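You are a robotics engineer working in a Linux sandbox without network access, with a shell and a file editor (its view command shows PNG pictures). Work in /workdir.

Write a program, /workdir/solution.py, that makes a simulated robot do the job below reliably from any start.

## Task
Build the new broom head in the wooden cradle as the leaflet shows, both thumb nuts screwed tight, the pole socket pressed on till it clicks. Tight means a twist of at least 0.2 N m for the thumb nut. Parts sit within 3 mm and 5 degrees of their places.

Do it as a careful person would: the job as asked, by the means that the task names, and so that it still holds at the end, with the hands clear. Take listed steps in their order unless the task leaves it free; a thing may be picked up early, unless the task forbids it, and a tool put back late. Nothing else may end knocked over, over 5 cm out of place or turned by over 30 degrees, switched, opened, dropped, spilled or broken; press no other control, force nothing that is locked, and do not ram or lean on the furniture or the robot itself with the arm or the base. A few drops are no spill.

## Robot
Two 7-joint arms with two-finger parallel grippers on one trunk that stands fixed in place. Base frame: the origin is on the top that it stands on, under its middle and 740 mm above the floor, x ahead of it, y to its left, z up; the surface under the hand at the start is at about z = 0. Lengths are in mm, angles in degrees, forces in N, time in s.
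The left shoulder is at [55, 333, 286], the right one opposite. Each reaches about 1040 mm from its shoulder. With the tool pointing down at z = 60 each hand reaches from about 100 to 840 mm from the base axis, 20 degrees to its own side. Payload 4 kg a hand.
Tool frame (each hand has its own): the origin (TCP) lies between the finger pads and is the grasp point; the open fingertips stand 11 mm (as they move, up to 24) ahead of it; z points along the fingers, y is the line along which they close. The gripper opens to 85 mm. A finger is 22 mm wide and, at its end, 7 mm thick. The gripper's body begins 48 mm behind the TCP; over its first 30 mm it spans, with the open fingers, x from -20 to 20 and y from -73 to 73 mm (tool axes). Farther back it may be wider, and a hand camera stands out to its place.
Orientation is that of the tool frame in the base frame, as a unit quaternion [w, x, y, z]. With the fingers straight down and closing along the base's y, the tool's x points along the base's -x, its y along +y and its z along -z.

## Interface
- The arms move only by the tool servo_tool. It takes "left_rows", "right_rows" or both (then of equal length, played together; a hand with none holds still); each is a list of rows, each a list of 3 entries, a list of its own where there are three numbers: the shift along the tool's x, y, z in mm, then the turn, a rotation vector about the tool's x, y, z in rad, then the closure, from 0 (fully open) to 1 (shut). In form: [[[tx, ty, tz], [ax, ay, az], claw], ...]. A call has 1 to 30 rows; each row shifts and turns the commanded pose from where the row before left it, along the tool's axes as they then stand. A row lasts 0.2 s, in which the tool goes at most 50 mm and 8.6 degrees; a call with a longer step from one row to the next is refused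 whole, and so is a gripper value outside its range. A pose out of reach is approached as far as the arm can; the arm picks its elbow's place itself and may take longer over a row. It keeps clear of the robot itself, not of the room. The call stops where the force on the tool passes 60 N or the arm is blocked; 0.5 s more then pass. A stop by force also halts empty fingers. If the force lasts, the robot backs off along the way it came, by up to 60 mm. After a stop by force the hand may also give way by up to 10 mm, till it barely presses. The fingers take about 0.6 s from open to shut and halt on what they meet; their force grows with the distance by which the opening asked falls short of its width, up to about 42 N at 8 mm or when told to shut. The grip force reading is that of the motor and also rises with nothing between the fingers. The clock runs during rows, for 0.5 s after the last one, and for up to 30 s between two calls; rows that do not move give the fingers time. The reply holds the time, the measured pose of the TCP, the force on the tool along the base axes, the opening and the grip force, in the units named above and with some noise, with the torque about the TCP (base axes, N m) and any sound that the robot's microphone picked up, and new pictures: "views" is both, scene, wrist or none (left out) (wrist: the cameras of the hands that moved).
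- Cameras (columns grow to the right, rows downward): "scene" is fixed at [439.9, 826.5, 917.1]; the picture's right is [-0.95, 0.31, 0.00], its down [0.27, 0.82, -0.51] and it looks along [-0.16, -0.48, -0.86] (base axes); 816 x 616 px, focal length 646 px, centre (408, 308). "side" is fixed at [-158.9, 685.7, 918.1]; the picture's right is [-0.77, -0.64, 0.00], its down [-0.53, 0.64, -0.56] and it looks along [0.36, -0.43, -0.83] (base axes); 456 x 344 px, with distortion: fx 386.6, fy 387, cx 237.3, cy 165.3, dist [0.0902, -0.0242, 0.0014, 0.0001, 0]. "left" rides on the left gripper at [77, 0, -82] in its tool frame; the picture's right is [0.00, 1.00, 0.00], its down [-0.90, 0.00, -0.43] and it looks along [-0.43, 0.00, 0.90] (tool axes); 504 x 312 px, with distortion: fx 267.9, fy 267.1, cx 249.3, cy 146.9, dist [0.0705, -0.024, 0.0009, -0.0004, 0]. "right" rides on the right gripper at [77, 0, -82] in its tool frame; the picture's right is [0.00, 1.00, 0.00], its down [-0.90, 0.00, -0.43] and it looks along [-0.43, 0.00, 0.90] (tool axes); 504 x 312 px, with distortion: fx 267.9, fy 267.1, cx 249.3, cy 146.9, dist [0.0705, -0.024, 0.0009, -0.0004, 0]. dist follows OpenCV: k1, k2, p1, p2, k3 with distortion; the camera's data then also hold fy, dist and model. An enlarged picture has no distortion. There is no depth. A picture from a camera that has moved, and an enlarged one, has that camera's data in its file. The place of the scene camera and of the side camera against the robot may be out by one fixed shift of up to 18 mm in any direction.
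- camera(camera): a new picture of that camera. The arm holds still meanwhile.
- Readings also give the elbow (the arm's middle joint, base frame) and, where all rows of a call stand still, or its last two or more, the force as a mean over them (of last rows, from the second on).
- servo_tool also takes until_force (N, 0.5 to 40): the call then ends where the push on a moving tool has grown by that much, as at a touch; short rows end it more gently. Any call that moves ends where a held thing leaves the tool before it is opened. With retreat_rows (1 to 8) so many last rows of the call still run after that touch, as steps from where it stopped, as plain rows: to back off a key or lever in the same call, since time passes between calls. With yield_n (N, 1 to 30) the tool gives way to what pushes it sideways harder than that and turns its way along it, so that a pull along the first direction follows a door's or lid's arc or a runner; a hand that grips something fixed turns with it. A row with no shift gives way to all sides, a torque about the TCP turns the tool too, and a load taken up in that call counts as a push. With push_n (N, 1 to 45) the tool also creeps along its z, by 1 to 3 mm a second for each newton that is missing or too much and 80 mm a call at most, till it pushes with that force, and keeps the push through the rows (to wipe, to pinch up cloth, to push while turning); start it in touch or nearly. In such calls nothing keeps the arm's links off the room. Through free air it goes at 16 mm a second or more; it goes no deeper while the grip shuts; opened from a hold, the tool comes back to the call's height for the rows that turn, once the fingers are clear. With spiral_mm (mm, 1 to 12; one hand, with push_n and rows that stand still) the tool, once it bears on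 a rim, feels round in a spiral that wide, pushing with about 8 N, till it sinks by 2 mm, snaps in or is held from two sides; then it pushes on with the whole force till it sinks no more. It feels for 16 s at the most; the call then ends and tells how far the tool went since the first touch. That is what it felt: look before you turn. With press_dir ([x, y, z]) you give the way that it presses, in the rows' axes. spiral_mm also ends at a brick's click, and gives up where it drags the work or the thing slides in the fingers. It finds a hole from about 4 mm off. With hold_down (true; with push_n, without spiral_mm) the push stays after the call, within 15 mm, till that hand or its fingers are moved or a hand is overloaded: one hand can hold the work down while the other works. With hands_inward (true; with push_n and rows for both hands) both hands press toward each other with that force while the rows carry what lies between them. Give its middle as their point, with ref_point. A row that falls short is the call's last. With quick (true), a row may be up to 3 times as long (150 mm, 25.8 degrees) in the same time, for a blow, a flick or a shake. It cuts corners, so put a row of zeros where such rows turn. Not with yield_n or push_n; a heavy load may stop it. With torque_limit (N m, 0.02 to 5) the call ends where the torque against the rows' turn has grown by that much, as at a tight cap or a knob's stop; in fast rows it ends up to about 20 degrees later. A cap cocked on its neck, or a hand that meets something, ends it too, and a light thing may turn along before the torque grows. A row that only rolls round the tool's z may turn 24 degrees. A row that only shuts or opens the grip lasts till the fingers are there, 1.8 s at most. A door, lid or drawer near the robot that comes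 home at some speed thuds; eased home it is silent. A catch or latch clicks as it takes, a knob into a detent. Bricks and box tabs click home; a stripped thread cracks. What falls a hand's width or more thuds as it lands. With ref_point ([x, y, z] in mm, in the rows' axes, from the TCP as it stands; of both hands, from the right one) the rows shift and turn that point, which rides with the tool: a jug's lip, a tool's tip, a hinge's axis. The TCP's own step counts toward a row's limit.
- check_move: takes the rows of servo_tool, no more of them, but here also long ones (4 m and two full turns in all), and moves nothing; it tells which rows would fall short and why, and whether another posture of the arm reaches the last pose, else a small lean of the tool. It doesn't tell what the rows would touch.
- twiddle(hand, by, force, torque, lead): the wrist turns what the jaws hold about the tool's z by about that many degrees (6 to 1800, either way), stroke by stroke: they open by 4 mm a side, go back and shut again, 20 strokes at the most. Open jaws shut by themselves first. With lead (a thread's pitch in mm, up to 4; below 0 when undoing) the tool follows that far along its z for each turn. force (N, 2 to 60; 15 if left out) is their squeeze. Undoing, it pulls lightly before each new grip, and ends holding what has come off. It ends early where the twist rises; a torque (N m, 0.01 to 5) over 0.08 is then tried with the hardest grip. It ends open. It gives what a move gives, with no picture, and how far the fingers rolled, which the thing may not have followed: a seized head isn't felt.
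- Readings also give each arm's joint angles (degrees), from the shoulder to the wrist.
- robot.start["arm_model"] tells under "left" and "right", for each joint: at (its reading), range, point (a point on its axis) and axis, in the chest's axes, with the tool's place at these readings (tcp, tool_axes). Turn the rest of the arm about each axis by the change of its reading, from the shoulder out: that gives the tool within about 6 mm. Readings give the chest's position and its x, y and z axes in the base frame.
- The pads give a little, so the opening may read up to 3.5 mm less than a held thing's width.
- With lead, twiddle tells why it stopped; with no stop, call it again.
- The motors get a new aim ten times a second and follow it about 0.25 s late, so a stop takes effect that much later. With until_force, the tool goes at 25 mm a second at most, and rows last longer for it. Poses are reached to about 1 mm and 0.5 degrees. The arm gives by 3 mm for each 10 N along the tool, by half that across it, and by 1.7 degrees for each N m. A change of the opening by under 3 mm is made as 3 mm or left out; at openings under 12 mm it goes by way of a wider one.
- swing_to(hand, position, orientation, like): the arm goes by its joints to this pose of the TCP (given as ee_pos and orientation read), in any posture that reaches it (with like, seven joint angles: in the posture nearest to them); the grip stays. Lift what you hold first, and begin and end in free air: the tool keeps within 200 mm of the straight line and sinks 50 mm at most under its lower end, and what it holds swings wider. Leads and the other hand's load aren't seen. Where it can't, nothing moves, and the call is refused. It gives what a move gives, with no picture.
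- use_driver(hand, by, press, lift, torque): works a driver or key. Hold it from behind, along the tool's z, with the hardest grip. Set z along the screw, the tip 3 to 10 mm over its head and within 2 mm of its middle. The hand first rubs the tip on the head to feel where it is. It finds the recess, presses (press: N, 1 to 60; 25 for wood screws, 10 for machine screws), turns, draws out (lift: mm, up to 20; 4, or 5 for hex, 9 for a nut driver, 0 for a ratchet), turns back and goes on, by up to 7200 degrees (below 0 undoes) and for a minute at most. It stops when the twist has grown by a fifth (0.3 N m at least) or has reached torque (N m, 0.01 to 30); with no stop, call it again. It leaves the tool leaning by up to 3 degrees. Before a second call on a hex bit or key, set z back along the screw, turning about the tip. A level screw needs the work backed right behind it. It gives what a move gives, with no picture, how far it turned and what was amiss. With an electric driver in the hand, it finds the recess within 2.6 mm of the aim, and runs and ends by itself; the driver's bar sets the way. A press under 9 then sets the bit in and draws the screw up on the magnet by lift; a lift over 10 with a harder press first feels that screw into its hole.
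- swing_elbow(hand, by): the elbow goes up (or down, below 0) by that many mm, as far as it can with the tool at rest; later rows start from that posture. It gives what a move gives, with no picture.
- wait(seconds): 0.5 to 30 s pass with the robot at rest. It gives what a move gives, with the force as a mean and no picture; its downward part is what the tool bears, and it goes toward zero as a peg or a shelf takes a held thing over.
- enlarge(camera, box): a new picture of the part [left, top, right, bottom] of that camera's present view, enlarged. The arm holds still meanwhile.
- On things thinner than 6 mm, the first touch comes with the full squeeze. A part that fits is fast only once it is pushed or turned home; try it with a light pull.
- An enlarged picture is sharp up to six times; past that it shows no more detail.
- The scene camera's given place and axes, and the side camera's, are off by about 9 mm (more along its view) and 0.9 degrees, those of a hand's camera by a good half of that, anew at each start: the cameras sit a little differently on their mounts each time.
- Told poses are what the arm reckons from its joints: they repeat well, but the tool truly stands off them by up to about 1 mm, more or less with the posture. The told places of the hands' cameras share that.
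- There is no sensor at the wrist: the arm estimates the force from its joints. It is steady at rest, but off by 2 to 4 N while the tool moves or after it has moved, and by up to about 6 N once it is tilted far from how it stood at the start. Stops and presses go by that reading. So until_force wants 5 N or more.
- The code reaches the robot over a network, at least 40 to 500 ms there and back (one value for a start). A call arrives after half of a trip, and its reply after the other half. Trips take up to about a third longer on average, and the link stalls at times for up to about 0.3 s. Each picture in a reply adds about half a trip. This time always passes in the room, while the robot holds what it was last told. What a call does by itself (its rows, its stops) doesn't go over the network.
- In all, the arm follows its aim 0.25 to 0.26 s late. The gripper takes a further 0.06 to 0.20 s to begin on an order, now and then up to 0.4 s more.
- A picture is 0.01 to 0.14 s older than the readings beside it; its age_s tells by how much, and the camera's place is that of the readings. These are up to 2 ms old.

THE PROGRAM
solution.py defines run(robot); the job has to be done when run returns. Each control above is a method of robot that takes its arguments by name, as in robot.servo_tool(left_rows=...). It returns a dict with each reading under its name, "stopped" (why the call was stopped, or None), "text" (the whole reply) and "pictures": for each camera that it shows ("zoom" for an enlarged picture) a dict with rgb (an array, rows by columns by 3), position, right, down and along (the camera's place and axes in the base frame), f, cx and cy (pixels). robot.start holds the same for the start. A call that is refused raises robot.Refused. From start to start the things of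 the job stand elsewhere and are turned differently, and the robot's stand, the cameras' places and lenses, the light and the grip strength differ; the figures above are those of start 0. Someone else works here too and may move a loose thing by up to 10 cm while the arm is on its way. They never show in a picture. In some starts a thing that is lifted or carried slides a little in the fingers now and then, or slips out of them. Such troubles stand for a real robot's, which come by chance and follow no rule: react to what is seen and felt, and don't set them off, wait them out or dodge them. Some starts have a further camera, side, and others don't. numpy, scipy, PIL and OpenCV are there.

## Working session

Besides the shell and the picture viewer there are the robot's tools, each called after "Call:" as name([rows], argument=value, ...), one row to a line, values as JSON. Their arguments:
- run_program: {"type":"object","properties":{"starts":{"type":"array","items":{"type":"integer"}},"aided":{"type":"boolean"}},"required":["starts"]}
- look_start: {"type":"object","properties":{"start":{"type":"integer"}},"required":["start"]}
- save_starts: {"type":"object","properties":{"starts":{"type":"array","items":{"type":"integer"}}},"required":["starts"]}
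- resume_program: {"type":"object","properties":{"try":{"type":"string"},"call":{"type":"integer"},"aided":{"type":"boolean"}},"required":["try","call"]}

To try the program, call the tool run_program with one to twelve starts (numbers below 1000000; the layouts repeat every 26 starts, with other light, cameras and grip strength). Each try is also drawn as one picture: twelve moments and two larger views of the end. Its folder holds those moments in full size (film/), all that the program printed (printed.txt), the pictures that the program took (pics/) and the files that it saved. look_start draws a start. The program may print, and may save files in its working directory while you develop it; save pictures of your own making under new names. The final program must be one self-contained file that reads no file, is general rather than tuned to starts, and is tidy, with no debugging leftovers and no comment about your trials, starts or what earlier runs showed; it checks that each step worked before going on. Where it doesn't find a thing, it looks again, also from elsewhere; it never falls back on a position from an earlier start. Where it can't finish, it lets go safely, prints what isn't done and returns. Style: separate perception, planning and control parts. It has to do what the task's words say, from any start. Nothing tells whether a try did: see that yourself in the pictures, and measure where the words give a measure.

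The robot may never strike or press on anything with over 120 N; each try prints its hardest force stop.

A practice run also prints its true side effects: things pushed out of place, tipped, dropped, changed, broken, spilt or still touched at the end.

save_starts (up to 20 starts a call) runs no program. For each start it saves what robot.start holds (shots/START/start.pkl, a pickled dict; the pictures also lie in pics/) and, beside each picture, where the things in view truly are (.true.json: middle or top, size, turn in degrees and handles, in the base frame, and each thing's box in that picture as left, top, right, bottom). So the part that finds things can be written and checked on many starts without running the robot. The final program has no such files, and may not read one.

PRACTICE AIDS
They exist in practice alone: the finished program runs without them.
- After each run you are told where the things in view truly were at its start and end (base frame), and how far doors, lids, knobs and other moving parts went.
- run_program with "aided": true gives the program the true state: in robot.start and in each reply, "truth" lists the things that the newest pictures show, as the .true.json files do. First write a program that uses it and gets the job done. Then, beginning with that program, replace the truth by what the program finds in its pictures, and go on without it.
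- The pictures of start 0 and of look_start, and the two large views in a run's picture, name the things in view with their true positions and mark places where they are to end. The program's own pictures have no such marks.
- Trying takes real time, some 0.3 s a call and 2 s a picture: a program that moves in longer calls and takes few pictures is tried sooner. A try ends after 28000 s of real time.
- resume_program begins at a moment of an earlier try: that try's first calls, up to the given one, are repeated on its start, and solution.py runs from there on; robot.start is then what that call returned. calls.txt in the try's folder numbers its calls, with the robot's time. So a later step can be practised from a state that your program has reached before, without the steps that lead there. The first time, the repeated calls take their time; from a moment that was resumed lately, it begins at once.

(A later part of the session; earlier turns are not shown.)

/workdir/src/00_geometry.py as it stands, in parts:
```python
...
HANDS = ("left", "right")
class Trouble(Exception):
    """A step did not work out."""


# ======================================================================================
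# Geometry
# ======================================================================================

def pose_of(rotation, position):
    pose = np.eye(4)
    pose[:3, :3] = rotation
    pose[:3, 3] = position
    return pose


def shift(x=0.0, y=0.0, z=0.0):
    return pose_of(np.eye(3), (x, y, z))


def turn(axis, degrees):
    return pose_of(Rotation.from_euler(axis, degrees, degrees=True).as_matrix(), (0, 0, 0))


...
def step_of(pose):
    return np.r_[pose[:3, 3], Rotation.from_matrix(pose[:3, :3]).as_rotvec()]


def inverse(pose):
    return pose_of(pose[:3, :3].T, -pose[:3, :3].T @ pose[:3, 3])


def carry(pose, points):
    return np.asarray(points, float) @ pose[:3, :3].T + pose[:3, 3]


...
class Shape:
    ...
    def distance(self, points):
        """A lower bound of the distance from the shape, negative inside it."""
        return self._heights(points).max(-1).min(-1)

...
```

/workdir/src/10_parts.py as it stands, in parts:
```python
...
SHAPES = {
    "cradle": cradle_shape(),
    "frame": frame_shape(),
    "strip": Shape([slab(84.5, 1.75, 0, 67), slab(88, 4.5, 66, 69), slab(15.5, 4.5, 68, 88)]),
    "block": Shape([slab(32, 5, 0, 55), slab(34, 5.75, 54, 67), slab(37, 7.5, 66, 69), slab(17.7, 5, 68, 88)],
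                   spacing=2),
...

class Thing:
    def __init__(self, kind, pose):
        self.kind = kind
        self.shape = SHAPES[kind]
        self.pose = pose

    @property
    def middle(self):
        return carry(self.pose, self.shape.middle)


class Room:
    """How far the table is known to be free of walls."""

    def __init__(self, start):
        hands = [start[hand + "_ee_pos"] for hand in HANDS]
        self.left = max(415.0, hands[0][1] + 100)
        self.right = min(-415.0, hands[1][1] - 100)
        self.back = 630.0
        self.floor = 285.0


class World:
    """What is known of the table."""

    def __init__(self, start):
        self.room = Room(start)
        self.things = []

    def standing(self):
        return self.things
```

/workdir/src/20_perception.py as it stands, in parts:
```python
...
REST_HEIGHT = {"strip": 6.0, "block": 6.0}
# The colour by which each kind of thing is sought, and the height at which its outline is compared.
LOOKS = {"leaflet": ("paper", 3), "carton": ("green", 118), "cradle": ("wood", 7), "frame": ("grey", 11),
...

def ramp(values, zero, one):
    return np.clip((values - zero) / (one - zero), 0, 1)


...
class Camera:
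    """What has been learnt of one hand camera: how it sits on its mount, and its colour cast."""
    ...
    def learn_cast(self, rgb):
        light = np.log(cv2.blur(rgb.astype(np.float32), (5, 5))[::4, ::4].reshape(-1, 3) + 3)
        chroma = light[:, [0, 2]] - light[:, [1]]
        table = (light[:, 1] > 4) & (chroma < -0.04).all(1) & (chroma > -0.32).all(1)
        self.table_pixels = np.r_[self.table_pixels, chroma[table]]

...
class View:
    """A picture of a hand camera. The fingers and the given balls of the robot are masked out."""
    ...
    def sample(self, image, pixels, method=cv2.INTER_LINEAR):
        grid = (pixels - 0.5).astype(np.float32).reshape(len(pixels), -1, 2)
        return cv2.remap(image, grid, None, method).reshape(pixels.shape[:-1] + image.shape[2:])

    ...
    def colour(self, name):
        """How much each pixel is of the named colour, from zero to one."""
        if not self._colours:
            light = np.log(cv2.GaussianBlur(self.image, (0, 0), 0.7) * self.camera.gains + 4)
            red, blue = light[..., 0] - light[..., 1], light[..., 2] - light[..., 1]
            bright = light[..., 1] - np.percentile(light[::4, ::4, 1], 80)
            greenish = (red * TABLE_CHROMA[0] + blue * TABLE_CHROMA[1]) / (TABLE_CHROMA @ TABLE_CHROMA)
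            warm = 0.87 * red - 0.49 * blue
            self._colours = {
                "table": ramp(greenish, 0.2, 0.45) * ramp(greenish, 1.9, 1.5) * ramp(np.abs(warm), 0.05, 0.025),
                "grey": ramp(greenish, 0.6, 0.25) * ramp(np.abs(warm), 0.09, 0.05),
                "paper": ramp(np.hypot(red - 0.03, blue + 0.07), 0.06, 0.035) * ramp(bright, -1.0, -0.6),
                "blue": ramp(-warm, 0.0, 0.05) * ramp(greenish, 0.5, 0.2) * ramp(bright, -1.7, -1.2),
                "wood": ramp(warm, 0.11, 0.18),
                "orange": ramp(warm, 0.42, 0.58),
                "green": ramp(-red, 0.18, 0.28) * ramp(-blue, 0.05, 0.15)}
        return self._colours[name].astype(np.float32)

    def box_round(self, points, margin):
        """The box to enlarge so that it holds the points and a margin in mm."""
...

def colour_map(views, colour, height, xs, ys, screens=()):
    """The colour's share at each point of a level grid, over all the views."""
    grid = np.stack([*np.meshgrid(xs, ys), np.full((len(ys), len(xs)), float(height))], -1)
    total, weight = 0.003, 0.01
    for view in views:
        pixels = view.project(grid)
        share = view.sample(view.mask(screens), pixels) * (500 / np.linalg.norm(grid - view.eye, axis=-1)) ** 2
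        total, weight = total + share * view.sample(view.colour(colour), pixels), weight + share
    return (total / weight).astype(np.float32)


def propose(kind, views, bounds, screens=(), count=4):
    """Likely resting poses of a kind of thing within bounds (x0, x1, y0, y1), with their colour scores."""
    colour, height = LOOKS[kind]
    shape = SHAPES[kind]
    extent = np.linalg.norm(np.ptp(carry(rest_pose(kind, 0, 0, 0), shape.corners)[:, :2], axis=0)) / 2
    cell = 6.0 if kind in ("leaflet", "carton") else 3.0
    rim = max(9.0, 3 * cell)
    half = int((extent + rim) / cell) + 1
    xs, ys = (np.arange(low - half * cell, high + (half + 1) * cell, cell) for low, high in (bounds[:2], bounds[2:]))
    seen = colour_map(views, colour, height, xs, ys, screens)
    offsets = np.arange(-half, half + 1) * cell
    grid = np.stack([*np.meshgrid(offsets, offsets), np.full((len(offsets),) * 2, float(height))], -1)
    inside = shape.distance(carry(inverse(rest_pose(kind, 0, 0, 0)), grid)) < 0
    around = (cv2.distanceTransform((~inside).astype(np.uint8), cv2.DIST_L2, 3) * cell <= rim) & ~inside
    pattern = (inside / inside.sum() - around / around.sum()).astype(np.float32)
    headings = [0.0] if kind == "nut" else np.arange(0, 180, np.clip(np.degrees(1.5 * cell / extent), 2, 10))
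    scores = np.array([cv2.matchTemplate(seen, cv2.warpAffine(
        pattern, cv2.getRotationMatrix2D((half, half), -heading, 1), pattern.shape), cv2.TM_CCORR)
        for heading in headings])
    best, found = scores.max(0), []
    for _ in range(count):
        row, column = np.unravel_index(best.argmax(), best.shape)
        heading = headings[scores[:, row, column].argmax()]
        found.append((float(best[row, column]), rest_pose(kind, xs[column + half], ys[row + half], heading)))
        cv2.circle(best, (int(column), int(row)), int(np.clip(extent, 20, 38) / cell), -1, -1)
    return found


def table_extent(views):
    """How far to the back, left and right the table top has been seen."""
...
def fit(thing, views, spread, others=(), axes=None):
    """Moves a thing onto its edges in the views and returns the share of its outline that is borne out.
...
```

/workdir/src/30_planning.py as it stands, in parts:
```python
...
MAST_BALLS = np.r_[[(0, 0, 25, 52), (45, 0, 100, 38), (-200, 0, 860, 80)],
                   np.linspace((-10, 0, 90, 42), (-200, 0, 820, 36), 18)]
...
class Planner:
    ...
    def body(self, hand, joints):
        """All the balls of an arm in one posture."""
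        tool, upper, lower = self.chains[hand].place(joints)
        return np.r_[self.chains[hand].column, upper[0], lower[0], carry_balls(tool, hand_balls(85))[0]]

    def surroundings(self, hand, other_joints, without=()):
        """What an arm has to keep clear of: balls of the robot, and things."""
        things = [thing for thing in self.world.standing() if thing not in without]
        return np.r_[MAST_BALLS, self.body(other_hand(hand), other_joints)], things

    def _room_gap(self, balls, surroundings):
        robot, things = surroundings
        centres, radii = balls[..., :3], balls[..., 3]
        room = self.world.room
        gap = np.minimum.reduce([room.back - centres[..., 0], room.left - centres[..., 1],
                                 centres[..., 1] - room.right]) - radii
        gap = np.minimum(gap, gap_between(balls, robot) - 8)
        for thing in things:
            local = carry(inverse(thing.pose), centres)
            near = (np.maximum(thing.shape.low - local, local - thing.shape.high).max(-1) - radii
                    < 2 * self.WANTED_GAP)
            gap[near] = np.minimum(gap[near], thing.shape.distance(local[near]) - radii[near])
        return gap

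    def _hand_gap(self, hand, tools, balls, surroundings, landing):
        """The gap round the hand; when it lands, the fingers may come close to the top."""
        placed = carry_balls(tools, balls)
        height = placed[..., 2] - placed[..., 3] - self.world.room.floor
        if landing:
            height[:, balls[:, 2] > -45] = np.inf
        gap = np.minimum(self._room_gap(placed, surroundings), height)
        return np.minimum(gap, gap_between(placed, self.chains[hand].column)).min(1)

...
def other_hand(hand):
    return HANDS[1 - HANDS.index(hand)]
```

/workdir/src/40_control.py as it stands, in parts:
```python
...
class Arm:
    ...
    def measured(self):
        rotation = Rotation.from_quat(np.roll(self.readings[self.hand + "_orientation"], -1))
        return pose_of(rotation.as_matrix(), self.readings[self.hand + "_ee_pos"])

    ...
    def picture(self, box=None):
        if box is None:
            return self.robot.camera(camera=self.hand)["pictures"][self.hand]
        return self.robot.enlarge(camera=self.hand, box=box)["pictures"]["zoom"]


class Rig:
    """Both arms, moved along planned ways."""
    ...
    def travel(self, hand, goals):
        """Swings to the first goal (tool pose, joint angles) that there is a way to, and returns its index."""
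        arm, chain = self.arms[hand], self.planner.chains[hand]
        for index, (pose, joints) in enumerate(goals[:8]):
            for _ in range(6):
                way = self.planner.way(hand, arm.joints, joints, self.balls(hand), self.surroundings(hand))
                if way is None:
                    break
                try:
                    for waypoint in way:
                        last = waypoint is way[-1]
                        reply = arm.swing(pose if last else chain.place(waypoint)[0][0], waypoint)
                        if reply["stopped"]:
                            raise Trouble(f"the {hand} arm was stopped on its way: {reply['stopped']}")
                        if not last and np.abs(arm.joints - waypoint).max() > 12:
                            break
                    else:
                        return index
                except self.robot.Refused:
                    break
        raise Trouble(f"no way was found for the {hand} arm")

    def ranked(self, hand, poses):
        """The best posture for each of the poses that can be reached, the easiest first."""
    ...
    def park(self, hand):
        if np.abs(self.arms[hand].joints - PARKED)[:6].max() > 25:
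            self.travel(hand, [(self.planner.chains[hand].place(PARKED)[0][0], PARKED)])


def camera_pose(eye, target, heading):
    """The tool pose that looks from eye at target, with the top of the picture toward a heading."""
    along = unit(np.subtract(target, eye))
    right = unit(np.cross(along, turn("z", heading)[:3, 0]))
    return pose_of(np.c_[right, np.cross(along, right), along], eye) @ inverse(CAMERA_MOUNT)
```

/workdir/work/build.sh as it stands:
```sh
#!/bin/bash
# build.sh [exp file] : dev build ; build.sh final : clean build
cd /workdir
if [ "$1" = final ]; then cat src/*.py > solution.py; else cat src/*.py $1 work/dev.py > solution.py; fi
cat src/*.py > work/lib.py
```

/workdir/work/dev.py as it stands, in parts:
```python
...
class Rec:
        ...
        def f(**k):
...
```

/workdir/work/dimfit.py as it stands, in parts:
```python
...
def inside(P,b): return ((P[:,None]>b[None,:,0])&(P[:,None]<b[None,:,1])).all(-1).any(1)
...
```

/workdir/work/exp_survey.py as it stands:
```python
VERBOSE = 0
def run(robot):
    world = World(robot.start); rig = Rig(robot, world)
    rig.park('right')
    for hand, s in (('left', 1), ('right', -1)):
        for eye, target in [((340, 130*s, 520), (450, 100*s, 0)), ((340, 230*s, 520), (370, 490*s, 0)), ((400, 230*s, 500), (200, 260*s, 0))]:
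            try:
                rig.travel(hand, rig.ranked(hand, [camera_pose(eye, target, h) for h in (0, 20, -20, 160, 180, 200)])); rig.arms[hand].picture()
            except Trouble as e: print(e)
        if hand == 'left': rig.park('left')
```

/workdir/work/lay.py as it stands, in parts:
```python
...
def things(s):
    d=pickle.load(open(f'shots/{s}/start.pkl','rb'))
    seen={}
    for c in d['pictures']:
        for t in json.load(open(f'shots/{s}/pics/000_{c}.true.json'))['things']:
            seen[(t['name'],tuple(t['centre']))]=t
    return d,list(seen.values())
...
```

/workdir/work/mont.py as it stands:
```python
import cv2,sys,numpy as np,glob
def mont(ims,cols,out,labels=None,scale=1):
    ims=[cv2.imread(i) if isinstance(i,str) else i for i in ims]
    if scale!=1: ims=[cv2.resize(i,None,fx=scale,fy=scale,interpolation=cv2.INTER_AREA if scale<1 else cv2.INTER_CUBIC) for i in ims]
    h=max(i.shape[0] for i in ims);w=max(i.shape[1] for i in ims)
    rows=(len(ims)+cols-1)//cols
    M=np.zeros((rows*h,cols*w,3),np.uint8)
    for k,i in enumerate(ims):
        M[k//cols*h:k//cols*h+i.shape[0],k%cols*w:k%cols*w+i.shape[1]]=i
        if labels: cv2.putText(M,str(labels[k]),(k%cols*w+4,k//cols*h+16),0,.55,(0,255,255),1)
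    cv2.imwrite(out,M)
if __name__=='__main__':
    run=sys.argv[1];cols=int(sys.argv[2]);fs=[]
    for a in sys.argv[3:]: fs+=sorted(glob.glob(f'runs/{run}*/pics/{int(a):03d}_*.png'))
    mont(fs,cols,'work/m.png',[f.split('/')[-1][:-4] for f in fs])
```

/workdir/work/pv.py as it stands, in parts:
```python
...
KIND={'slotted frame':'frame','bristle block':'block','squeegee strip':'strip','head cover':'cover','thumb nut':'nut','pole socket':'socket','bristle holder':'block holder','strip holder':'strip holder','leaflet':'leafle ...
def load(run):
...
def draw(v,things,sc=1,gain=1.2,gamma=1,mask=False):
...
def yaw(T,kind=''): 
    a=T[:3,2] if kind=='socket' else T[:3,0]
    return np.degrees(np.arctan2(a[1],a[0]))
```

View /workdir/work/m.png

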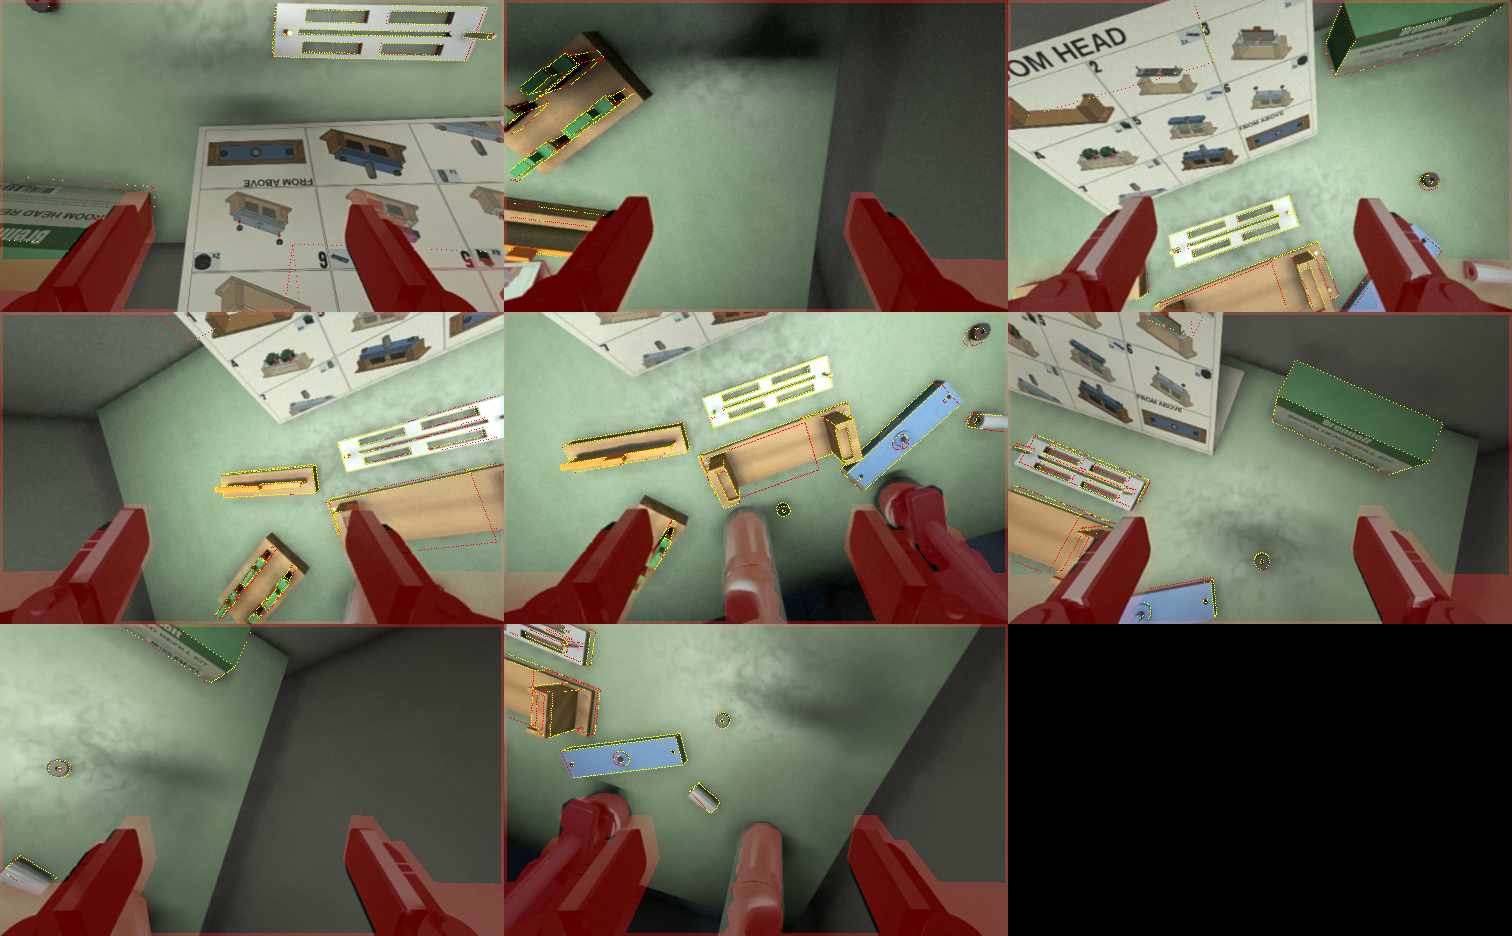

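```bash
cd /workdir/src && python3 - <<'E'
p='20_perception.py';s=open(p).read()
a=s.index("# The colour by which");b=s.index("def ramp")
s=s[:a]+'''# Each kind of thing is sought by its colour against a background, at one height.
LOOKS = {"leaflet": ("paper", "table", 3), "carton": ("green", "table", 118), "cradle": ("wood", "table", 7),
         "frame": ("grey", "table", 11), "strip": ("orange", "wood", 74), "block": ("green", "wood", 74),
         "cover": ("blue", "table", 25), "nut": ("grey", "table", 13), "socket": ("grey", "table", 15)}


'''+s[b:]
s=s.replace('''                "wood": ramp(warm, 0.11, 0.18),''','''                "wood": ramp(warm, 0.11, 0.18) * ramp(warm, 0.58, 0.42),''')
s=s.replace('''    total, weight = 0.003, 0.01
''','''    total, weight = 0.0, 0.01
''')
s=s.replace("    colour, height = LOOKS[kind]\n","    colour, background, height = LOOKS[kind]\n")
s=s.replace("    seen = colour_map(views, colour, height, xs, ys, screens)\n","    seen = colour_map(views, colour, height, xs, ys, screens, background)\n")
s=s.replace('''def colour_map(views, colour, height, xs, ys, screens=()):
    """The colour's share at each point of a level grid, over all the views."""''','''def colour_map(views, colour, height, xs, ys, screens=(), background=None):
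    """The colour's share, less the background's, at each point of a level grid, over all the views."""''')
s=s.replace('''        total, weight = total + share * view.sample(view.colour(colour), pixels), weight + share''','''        image = view.colour(colour) - view.colour(background) if background else view.colour(colour)
        total, weight = total + share * view.sample(image, pixels), weight + share''')
s=s.replace("pattern = (inside / inside.sum() - around / around.sum()).astype(np.float32)","pattern = (inside / inside.sum() - around / around.sum()).astype(np.float32) / 2")
open(p,'w').write(s)
E
cd ..; work/build.sh work/exp_survey.py
cat > /tmp/d.py <<'E'
import sys; sys.path.insert(0,'/workdir/work')
from pv import *
for run in sorted(glob.glob('/workdir/runs/009*'))+glob.glob('/workdir/runs/008_start0'):
    run=run.split('/')[-1]
    L,views,truth=load(run);t0=time.time();print(run[9:],end=' ');scr=[];things=[]
    for kind in ['leaflet','carton','cradle','frame','cover','strip','block','socket','nut']:
        n={'block':4,'nut':2}.get(kind,1);out=[]
        for i,(sc,T) in enumerate(propose(kind,views,(30,740,-760,900),things if kind in('socket','nut') else scr,n+(2 if kind=='leaflet' else 1))):
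            th=Thing(kind,T);big=kind in('leaflet','carton');su=fit(th,views,[25,25,0,0,0,3] if big else [7,7,0,0,0,0 if kind=='nut' else 8 if kind in('socket','block') else 3],things)
            d=[np.linalg.norm(th.middle[:2]-t['centre'][:2]) for t in truth if KIND[t['name']]==kind]
            out.append('%.0f/%.0f(%s)'%(sc*100,su*100,'%.0f'%min(d) if d else '-'))
            if i<n and sc>.15: things.append(th); scr+=[th] if big else []
        print(kind[:2]+kind[5:7],*out,end=' |')
    print()
E
python3 /tmp/d.py
```

```text
12 leet 35/45(72) 34/46(51) 33/62(4) |can 30/38(22) 29/41(757) |cre 49/59(-) 45/36(-) |fr 59/63(1) 37/44(101) |co 63/55(3) 59/45(28) |st 65/66(5) 52/58(33) |bl 69/52(0) 53/46(4) 51/63(0) 41/60(1) 29/34(36) |sot 61/43(9) 35/50(191) |nu 61/58(3) 59/58(2) 33/40(116) |
13 leet 35/55(18) 33/64(4) 32/47(74) |can 43/42(2) 35/25(444) |cre 53/48(-) 44/36(-) |fr 57/66(5) 31/40(96) |co 47/65(5) 43/57(33) |st 31/44(10) 27/37(28) |bl 53/51(7) 50/42(4) 47/53(6) 46/57(7) 34/51(40) |sot 74/58(9) 36/63(418) |nu 67/60(7) 66/56(3) 31/36(326) |
16 leet 37/39(22) 35/10(76) 33/24(85) |can 50/51(4) 39/34(17) |cre 52/58(-) 46/16(-) |fr 60/65(4) 35/50(90) |co 55/67(6) 46/40(37) |st 51/69(5) 40/57(30) |bl 69/55(4) 69/55(3) 63/54(2) 54/64(6) 46/59(42) |sot 64/55(2) 32/42(340) |nu 60/55(6) 55/73(3) 29/46(391) |
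17 leet 41/60(5) 36/59(10) 34/46(58) |can 42/53(-) 32/36(-) |cre 59/57(-) 49/45(-) |fr 56/66(3) 32/38(94) |co 56/60(7) 52/47(20) |st 62/63(2) 49/35(34) |bl 73/55(2) 60/57(3) 54/54(3) 44/57(3) 40/46(48) |sot 71/58(2) 37/43(586) |nu 60/57(6) 59/60(4) 32/40(514) |
19 leet 34/46(7) 32/37(32) 31/30(79) |can 43/47(-) 34/27(-) |cre 50/47(-) 44/12(-) |fr 39/49(7) 26/34(89) |co 57/46(9) 42/34(32) |st 42/54(10) 33/42(51) |bl 45/49(8) 40/45(7) 30/42(7) 22/41(8) 22/42(103) |sot 63/47(8) 32/36(896) |nu 56/48(2) 49/57(12) 38/25(312) |
2 leet 39/56(6) 32/34(56) 31/39(68) |can 44/36(29) 34/40(5) |cre 44/43(-) 42/21(-) |fr 41/59(10) 29/28(103) |co 51/50(10) 44/37(37) |st 43/60(9) 38/48(22) |bl 45/51(11) 44/47(11) 38/43(10) 30/43(10) 27/48(32) |sot 57/47(11) 30/27(662) |nu 62/61(10) 46/54(11) 28/36(574) |
3 leet 35/49(11) 33/56(1) 33/39(75) |can 30/37(5) 28/14(453) |cre 45/52(-) 43/14(-) |fr 49/58(4) 29/33(99) |co 53/78(7) 48/64(32) |st 54/57(4) 40/40(39) |bl 56/55(3) 53/43(2) 53/45(2) 51/43(3) 29/37(907) |sot 69/42(8) 28/44(332) |nu 58/71(8) 50/59(3) 32/39(195) |
4 leet 42/53(4) 35/42(9) 33/42(66) |can 46/50(3) 33/49(3) |cre 51/49(-) 46/14(-) |fr 67/70(5) 38/48(100) |co 59/58(4) 45/41(29) |st 62/55(2) 48/41(33) |bl 56/42(4) 55/47(2) 49/49(3) 46/49(3) 29/41(131) |sot 67/47(1) 31/39(610) |nu 64/53(4) 57/58(4) 25/39(175) |
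5 leet 32/48(10) 31/33(88) 31/37(169) |can 36/46(9) 34/19(64) |cre 46/23(-) 45/38(-) |fr 54/66(7) 29/40(93) |co 48/74(5) 41/57(35) |st 18/66(6) 16/43(207) |bl 58/49(9) 56/48(7) 42/39(10) 42/43(10) 31/34(29) |sot 66/43(4) 35/44(1125) |nu 58/61(4) 52/61(5) 34/34(864) |
8 leet 35/47(169) 33/52(8) 31/45(11) |can 46/48(-) 36/34(-) |cre 51/45(-) 47/28(-) |fr 43/49(10) 27/27(787) |co 56/51(10) 49/42(31) |st 66/72(9) 52/49(34) |bl 63/50(8) 56/60(8) 45/54(10) 41/51(8) 37/45(118) |sot 67/48(6) 33/47(367) |nu 41/48(8) 41/44(12) 31/44(607) |
0 leet 36/51(6) 32/45(61) 31/55(158) |can 35/33(7) 27/35(11) |cre 47/53(-) 39/22(-) |fr 39/60(7) 24/40(92) |co 45/39(9) 40/30(40) |st 30/49(4) 24/30(35) |bl 35/55(6) 34/55(5) 27/56(8) 24/25(706) 24/56(7) |sot 52/43(7) 31/34(461) |nu 31/45(9) 27/39(82) 26/47(8) |
```

```bash
cd /workdir/src && python3 - <<'E'
p='20_perception.py';s=open(p).read()
s+='''# ---- Telling what stands where

LEAST_SCORE = {"leaflet": 0.10, "carton": 0.10, "cradle": 0.12, "frame": 0.12, "strip": 0.09, "block": 0.09,
               "cover": 0.12, "nut": 0.12, "socket": 0.14}
ON_TABLE = {"leaflet": [45, 45, 0, 0, 0, 3], "carton": [25, 25, 0, 0, 0, 4], "nut": [6, 6, 0, 0, 0, 0],
            "socket": [6, 6, 0, 0, 0, 8], "block": [6, 6, 0, 0, 0, 6]}


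def overlap(first, second):
    return (np.linalg.norm(first.middle - second.middle) < 20
            or second.shape.distance(carry(inverse(second.pose), first.middle)) < 3)


def identify(kind, views, bounds, known, count=1):
    """Up to count things of a kind within the bounds, the surest first; none lies in a known thing."""
    screens = [thing for thing in known if kind in ("nut", "socket") or thing.kind in ("leaflet", "carton")]
    rated = []
    for colour_score, pose in propose(kind, views, bounds, screens, count + 4):
        thing = Thing(kind, pose)
        if colour_score > 0.1:
            thing.score = colour_score * fit(thing, views, ON_TABLE.get(kind, [8, 8, 0, 0, 0, 3]), known)
            rated.append(thing)
    found = []
    for thing in sorted(rated, key=lambda thing: -thing.score):
        if thing.score > LEAST_SCORE[kind] and not any(overlap(thing, other) for other in [*known, *found]):
            found.append(thing)
    return found[:count]


def holder_of(kind, parts, views):
    """The holder in which these parts stand."""
    x, y, _ = np.mean([part.middle for part in parts], 0)
    holder = Thing(kind, pose_of(parts[0].pose[:3, :3], (x, y, 0)))
    fit(holder, views, [6, 6, 0, 0, 0, 2] if len(parts) != 3 else [20, 20, 0, 0, 0, 2], parts)
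    return holder


'''
open(p,'w').write(s)
p='10_parts.py';s=open(p).read()
a=s.index("class Thing:")
s=s[:a]+'''class Thing:
    def __init__(self, kind, pose):
        self.kind = kind
        self.shape = SHAPES[kind]
        self.pose = pose
        self.score = 0.0

    @property
    def middle(self):
        return carry(self.pose, self.shape.middle)


class World:
    """What is known of the table: the things on it, and how far it is free of walls."""

    def __init__(self, start):
        self.things = []
        self.left = max(415.0, start["left_ee_pos"][1] + 100)
        self.right = min(-415.0, start["right_ee_pos"][1] - 100)
        self.back = 630.0
        self.floor = 285.0

    def all(self, kind):
        return [thing for thing in self.things if thing.kind == kind]

    def besides(self, *excluded):
        return [thing for thing in self.things if thing not in excluded]

    @property
    def bounds(self):
        return 30, self.back + 25, self.right - 60, self.left + 60


'''
open(p,'w').write(s)
p='30_planning.py';s=open(p).read()
s=s.replace("self.world.room.floor","self.world.floor").replace("        room = self.world.room\n","        room = self.world\n")
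s=s.replace("""        things = [thing for thing in self.world.standing() if thing not in without]
        return np.r_[MAST_BALLS, self.body(other_hand(hand), other_joints)], things""","""        return np.r_[MAST_BALLS, self.body(other_hand(hand), other_joints)], self.world.besides(*without)""")
open(p,'w').write(s)
E
cat > 50_scout.py <<'E'
# ======================================================================================
# Looking round
# ======================================================================================

COUNTS = {"leaflet": 1, "carton": 1, "cradle": 1, "frame": 1, "cover": 1, "strip": 1, "block": 4, "socket": 1,
          "nut": 2}
DOWN = turn("x", 180)


class Scout:
    """Takes the hand cameras round the table and keeps the world up to date."""

    def __init__(self, rig, world):
        self.rig, self.world = rig, world
        self.cameras = {hand: Camera() for hand in HANDS}
        self.overviews = [self._view(hand, rig.robot.start["pictures"][hand]) for hand in HANDS]

    def _view(self, hand, picture):
        arm, other = self.rig.arms[hand], self.rig.arms[other_hand(hand)]
        robot = np.r_[MAST_BALLS, self.rig.planner.body(hand, arm.joints)[:15],
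                      self.rig.planner.body(other.hand, other.joints)] * (1, 1, 1, 0.9)
        if arm.measured[2, 3] > 265:
            self.cameras[hand].learn_cast(picture["rgb"])
        return View(picture, self.cameras[hand], arm.measured, arm.width, robot)

    def view(self, hand):
        return self._view(hand, self.rig.arms[hand].picture())

    def zoom(self, hand, whole, thing, margin):
        """An enlarged view of a thing that shows in the whole view just taken."""
        box = whole.box_round(carry(thing.pose, thing.shape.corners), margin)
        if box[2] - box[0] > 0.8 * whole.size[0]:
            return whole
        return View(self.rig.arms[hand].picture(box), whole.camera, whole.tool, self.rig.arms[hand].width, whole.robot)

    def overlook(self, hand, stations):
        """Takes a picture from each station (eye, target) that the hand can get to; y counts to its own side."""
        side = (1, 1 if hand == "left" else -1, 1)
        views = []
        self.rig.park(other_hand(hand))
        for eye, target in stations:
            poses = [camera_pose(np.multiply(eye, side), np.multiply(target, side), heading)
                     for heading in (0, 25, -25, 155, 180, 205)]
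            try:
                self.rig.travel(hand, self.rig.ranked(hand, poses))
            except NoWay:
                continue
            views.append(self.view(hand))
        back, left, right = table_extent(self.overviews + views)
        self.world.back = max(self.world.back, back - 25)
        self.world.left, self.world.right = max(self.world.left, left - 80), min(self.world.right, right + 80)
        return views

    def take_stock(self, kinds):
        for kind in kinds:
            missing = COUNTS[kind] - len(self.world.all(kind))
            if missing:
                self.world.things += identify(kind, self.overviews, self.world.bounds, self.world.things, missing)
        return all(len(self.world.all(kind)) == COUNTS[kind] for kind in kinds if kind != "carton")

    def calibrate(self, hand):
        """Turns the hand over the empty cradle to learn how its camera sits."""
        cradle, chain = self.world.all("cradle")[0], self.rig.planner.chains[hand]
        self.rig.park(other_hand(hand))
        bearing = np.degrees(np.arctan2(*(cradle.middle - chain.shoulder)[1::-1]))
        views = []
        for heading, along, height in [(-135, 0, 250), (-45, 0, 160), (45, 0, 250), (135, 0, 160),
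                                       (90, 80, 200), (-90, -80, 200)]:
            x, y, _ = carry(cradle.pose, (along, 0, 0))
            poses = [shift(x, y, height + extra) @ turn("z", bearing + heading) @ DOWN for extra in (0, 50, 100, 200)]
            for pose in poses:
                goals = self.rig.ranked(hand, [pose])
                if goals:
                    self.rig.travel(hand, goals)
                    views.append(self.view(hand))
                    break
        support = calibrate(views, cradle, self.world.besides(cradle))
        print(hand, 'calib', support, step_of(self.cameras[hand].correction) * [1, 1, 1, 57, 57, 57], cradle.pose[:3, 3], len(views))
        return views

    def survey(self):
        """Finds all the things on the table and calibrates both cameras."""
        for hand in HANDS:
            self.overviews += self.overlook(hand, [((340, 130, 520), (450, 100, 0)), ((340, 230, 520), (370, 490, 0)),
                                                   ((400, 230, 500), (200, 260, 0))])
        self.take_stock(list(COUNTS))
        self.world.floor = 0.0
        for hand in HANDS[::-1]:
            self.overviews += self.calibrate(hand)
        self.world.things = self.world.all("cradle")
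        self.take_stock(list(COUNTS))


E
python3 - <<'E'
p='00_geometry.py';s=open(p).read()
s=s.replace('''    """A step did not work out."""
''','''    """A step did not work out."""


class NoWay(Trouble):
    """An arm cannot get where it is wanted."""
''')
open(p,'w').write(s)
p='40_control.py';s=open(p).read()
s=s.replace('raise Trouble(f"no way','raise NoWay(f"no way')
open(p,'w').write(s)
E
cd ..; cat > work/exp_close.py <<'E'
VERBOSE = 0
def run(robot):
    world = World(robot.start); rig = Rig(robot, world); sc = Scout(rig, world); sc.survey()
    print([(t.kind, t.middle[:2].round().tolist(), round(t.score, 2)) for t in world.things])
    for hand, kinds in (('left', ['strip', 'block']), ('right', ['frame', 'cover', 'nut', 'socket'])):
        rig.park(other_hand(hand))
        for kind in kinds:
            t = world.all(kind)[0]; h0 = np.degrees(np.arctan2(*(t.pose[:2, 2] if kind == 'socket' else t.pose[:2, 0])[::-1]))
            for h, lean, D in [(0, 25, 250), (90, 50, 250), (180, 50, 250), (270, 35, 220)]:
                poses = []
                for dh in (0, 20, -20):
                    eye = t.middle + D * (turn('z', h0 + h + dh) @ turn('y', lean))[:3, 2]
                    poses += [camera_pose(eye, t.middle, h0 + h + dh + r) for r in (0, 45, -45, 90, -90, 180)]
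                try: rig.travel(hand, rig.ranked(hand, poses))
                except NoWay: print('no way', kind, h); continue
                v = sc.view(hand); sc.zoom(hand, v, t, 12)
E
work/build.sh work/exp_close.py
```

```text
(no output)
```

Call:
run_program(starts=[3,4,12], aided=true)

```text
start 3: the program ran to its end; ended at 265 s after 112 calls; force stops 0; side effects: none; picture: runs/010_start3/film.png
truly, at the start (base frame, mm): slotted frame middle [424.0, -114.0, 25.0], turned -117.0 degrees; bristle block middle [279.0, 275.0, 50.0], turned -95.0 degrees; bristle block middle [335.0, 269.0, 50.0], turned -95.0 degrees; bristle block middle [270.0, 175.0, 50.0], turned -95.0 degrees; bristle block middle [326.0, 170.0, 50.0], turned -95.0 degrees; squeegee strip middle [434.0, 190.0, 50.0], turned -90.0 degrees; head cover middle [240.0, -370.0, 23.0], turned -81.0 degrees; thumb nut middle [373.0, -558.0, 8.0], turned 110.0 degrees; thumb nut middle [571.0, -350.0, 8.0], turned -178.0 degrees; pole socket middle [362.0, -336.0, 15.0], turned -150.0 degrees; leaflet middle [625.0, -70.0, 133.0], turned -89.0 degrees; strip holder middle [433.0, 190.0, 15.0], turned -90.0 degrees; refill carton middle [660.0, -530.0, 60.0], turned -96.0 degrees; bristle holder middle [303.0, 222.0, 18.0], turned -95.0 degrees
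truly, at the end (base frame, mm): slotted frame middle [424.0, -114.0, 25.0], turned -117.0 degrees; bristle block middle [279.0, 275.0, 50.0], turned -95.0 degrees; bristle block middle [335.0, 269.0, 50.0], turned -95.0 degrees; bristle block middle [270.0, 175.0, 50.0], turned -95.0 degrees; bristle block middle [326.0, 170.0, 50.0], turned -95.0 degrees; squeegee strip middle [434.0, 190.0, 50.0], turned -90.0 degrees; head cover middle [240.0, -370.0, 23.0], turned -81.0 degrees; thumb nut middle [373.0, -558.0, 8.0], turned 110.0 degrees; thumb nut middle [571.0, -350.0, 8.0], turned -178.0 degrees; pole socket middle [362.0, -336.0, 15.0], turned -150.0 degrees; refill carton middle [660.0, -530.0, 60.0], turned -96.0 degrees; leaflet middle [625.0, -70.0, 133.0], turned -89.0 degrees
right calib 0.6553005426971154 [-3.  -0.9  3.2  1.2  0.3 -0.4] [300.1 -90.4   0. ] 6
left calib 0.726077915744851 [-1.7  0.8 -0.6  0.1  0.2 -0.5] [300.2 -89.9   0. ] 6
[('cradle', [300.0, -90.0], 0.25), ('leaflet', [627.0, -70.0], 0.2), ('carton', [668.0, -529.0], 0.17), ('frame', [424.0, -114.0], 0.36), ('cover', [243.0, -369.0], 0.31), ('strip', [436.0, 193.0], 0.28), ('block', [336.0, 271.0], 0.39), ('block', [278.0, 276.0], 0.34), ('block', [270.0, 176.0], 0.3), ('block', [326.0, 171.0], 0.27), ('socket', [364.0, -336.0], 0.31), ('nut', [381.0, -558.0], 0.36), ('nut', [571.0, -350.0], 0.31)]
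no way nut 270

start 4: the program ran to its end; ended at 283 s after 116 calls; force stops 0; side effects: none; picture: runs/010_start4/film.png
truly, at the start (base frame, mm): slotted frame middle [238.0, -13.0, 25.0], turned -149.0 degrees; bristle block middle [194.0, 626.0, 50.0], turned -115.0 degrees; bristle block middle [245.0, 602.0, 50.0], turned -115.0 degrees; bristle block middle [152.0, 536.0, 50.0], turned -115.0 degrees; bristle block middle [203.0, 512.0, 50.0], turned -115.0 degrees; squeegee strip middle [356.0, 556.0, 50.0], turned -102.0 degrees; head cover middle [362.0, -198.0, 23.0], turned -178.0 degrees; thumb nut middle [508.0, -25.0, 8.0], turned -67.0 degrees; thumb nut middle [420.0, 181.0, 8.0], turned -28.0 degrees; pole socket middle [356.0, 156.0, 15.0], turned -116.0 degrees; bristle holder middle [199.0, 569.0, 18.0], turned -115.0 degrees; leaflet middle [563.0, 313.0, 133.0], turned -91.0 degrees; refill carton middle [610.0, -180.0, 60.0], turned -96.0 degrees; strip holder middle [355.0, 556.0, 15.0], turned -102.0 degrees
truly, at the end (base frame, mm): slotted frame middle [238.0, -13.0, 25.0], turned -149.0 degrees; bristle block middle [194.0, 626.0, 50.0], turned -115.0 degrees; bristle block middle [245.0, 602.0, 50.0], turned -115.0 degrees; bristle block middle [152.0, 536.0, 50.0], turned -115.0 degrees; bristle block middle [203.0, 512.0, 50.0], turned -115.0 degrees; squeegee strip middle [356.0, 556.0, 50.0], turned -102.0 degrees; head cover middle [362.0, -198.0, 23.0], turned -178.0 degrees; thumb nut middle [508.0, -25.0, 8.0], turned -67.0 degrees; thumb nut middle [420.0, 181.0, 8.0], turned -28.0 degrees; pole socket middle [356.0, 156.0, 15.0], turned -116.0 degrees; leaflet middle [563.0, 313.0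, 133.0], turned -91.0 degrees; refill carton middle [610.0, -180.0, 60.0], turned -96.0 degrees
right calib 0.7259266479729636 [-1.3 -0.7 -1.3 -0.3  0.5 -0.2] [249.9 260.3   0. ] 6
left calib 0.7199191964071199 [ 0.2 -5.8 -2.3 -0.4 -0.2 -0.7] [249.9 260.4   0. ] 6
[('cradle', [250.0, 260.0], 0.24), ('leaflet', [564.0, 314.0], 0.26), ('carton', [609.0, -179.0], 0.28), ('frame', [237.0, -13.0], 0.54), ('cover', [362.0, -197.0], 0.46), ('strip', [356.0, 556.0], 0.29), ('block', [202.0, 513.0], 0.29), ('block', [194.0, 627.0], 0.26), ('block', [245.0, 604.0], 0.25), ('block', [151.0, 537.0], 0.24), ('socket', [358.0, 156.0], 0.39), ('nut', [420.0, 181.0], 0.6), ('nut', [507.0, -25.0], 0.53)]
no way nut 0

start 12: the program crashed; ended at 131 s after 42 calls; force stops 0; side effects: none; picture: runs/010_start12/film.png
truly, at the start (base frame, mm): slotted frame middle [449.0, -102.0, 25.0], turned 95.0 degrees; bristle block middle [182.0, 191.0, 50.0], turned -122.0 degrees; bristle block middle [230.0, 161.0, 50.0], turned -122.0 degrees; bristle block middle [129.0, 106.0, 50.0], turned -122.0 degrees; bristle block middle [177.0, 76.0, 50.0], turned -122.0 degrees; squeegee strip middle [438.0, 156.0, 50.0], turned -106.0 degrees; head cover middle [410.0, -429.0, 23.0], turned 115.0 degrees; thumb nut middle [218.0, -104.0, 8.0], turned 104.0 degrees; thumb nut middle [487.0, -262.0, 8.0], turned -43.0 degrees; pole socket middle [360.0, -261.0, 15.0], turned -142.0 degrees; leaflet middle [627.0, -22.0, 133.0], turned -91.0 degrees; strip holder middle [437.0, 157.0, 15.0], turned -106.0 degrees; refill carton middle [660.0, -480.0, 60.0], turned -96.0 degrees
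truly, at the end (base frame, mm): slotted frame middle [449.0, -102.0, 25.0], turned 95.0 degrees; bristle block middle [182.0, 191.0, 50.0], turned -122.0 degrees; bristle block middle [230.0, 161.0, 50.0], turned -122.0 degrees; bristle block middle [129.0, 106.0, 50.0], turned -122.0 degrees; bristle block middle [177.0, 76.0, 50.0], turned -122.0 degrees; squeegee strip middle [438.0, 156.0, 50.0], turned -106.0 degrees; head cover middle [410.0, -429.0, 23.0], turned 115.0 degrees; thumb nut middle [218.0, -104.0, 8.0], turned 104.0 degrees; thumb nut middle [487.0, -262.0, 8.0], turned -43.0 degrees; pole socket middle [360.0, -261.0, 15.0], turned -142.0 degrees; bristle holder middle [179.0, 134.0, 18.0], turned -122.0 degrees; strip holder middle [437.0, 157.0, 15.0], turned -106.0 degrees
right calib 0.2786540114958651 [  9.3 -14.4  -0.6  -2.7   0.6  -5.1] [176.4 130.    0. ] 6
left calib 0.14631261555224076 [-7.   9.1  1.6  1.2  1.8 -3.2] [173.5 124.4   0. ] 6
[('cradle', [173.0, 124.0], 0.16), ('block', [131.0, 105.0], 0.13), ('block', [183.0, 82.0], 0.13), ('block', [226.0, 160.0], 0.12), ('block', [175.0, 183.0], 0.12), ('socket', [69.0, 631.0], 0.15)]
Traceback (most recent call last):
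  File "solution.py", line 1127, in run
    try: _run(Rec(robot))
         ~~~~^^^^^^^^^^^^
  File "solution.py", line 1095, in run
    t = world.all(kind)[0]; h0 = np.degrees(np.arctan2(*(t.pose[:2, 2] if kind == 'socket' else t.pose[:2, 0])[::-1]))
        ~~~~~~~~~~~~~~~^^^
IndexError: list index out of range
```

```bash
cd /workdir; cat > /tmp/d.py <<'E'
import sys; sys.path.insert(0,'/workdir/work')
from pv import *
L,views,truth=load('010_start12');views=views[:8];things=[]
for kind in ['leaflet','carton']:
    f=identify(kind,views,(30,740,-760,600),things);things+=f;print(kind,[(t.middle,t.score) for t in f])
for sc,T in propose('cradle',views,(30,740,-760,600),things,5):
    th=Thing('cradle',T.copy());su=fit(th,views,[8,8,0,0,0,3],things);print(sc,T[:2,3],yaw(T),su,th.pose[:2,3],yaw(th.pose))
mont([draw(v,things) for v in views],3,'/workdir/work/m.png')
E
python3 /tmp/d.py
```

```text
leaflet [(array([629.86, -17.95, 132.5 ]), 0.21518888295754038)]
carton [(array([307.81, -65.61,  60.  ]), 0.14583110339365005)]
0.4317255914211273 [450. 197.] 76.0 0.15762041652056016 [449.1  204.49] 78.65780962345488
0.41603773832321167 [435. 125.] 82.0 0.19492259222093247 [443.36 125.25] 83.121162423492
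0.407140851020813 [435. 164.] 76.0 0.24491487475911794 [423.61 170.12] 73.65240498281979
0.37718141078948975 [183. 119.] 58.00000000000001 0.41804070232746027 [179.41 127.2 ] 58.48506384417712
0.37203314900398254 [204. 152.] 58.00000000000001 0.3613777105098266 [195.08 152.72] 58.21588020396809
```

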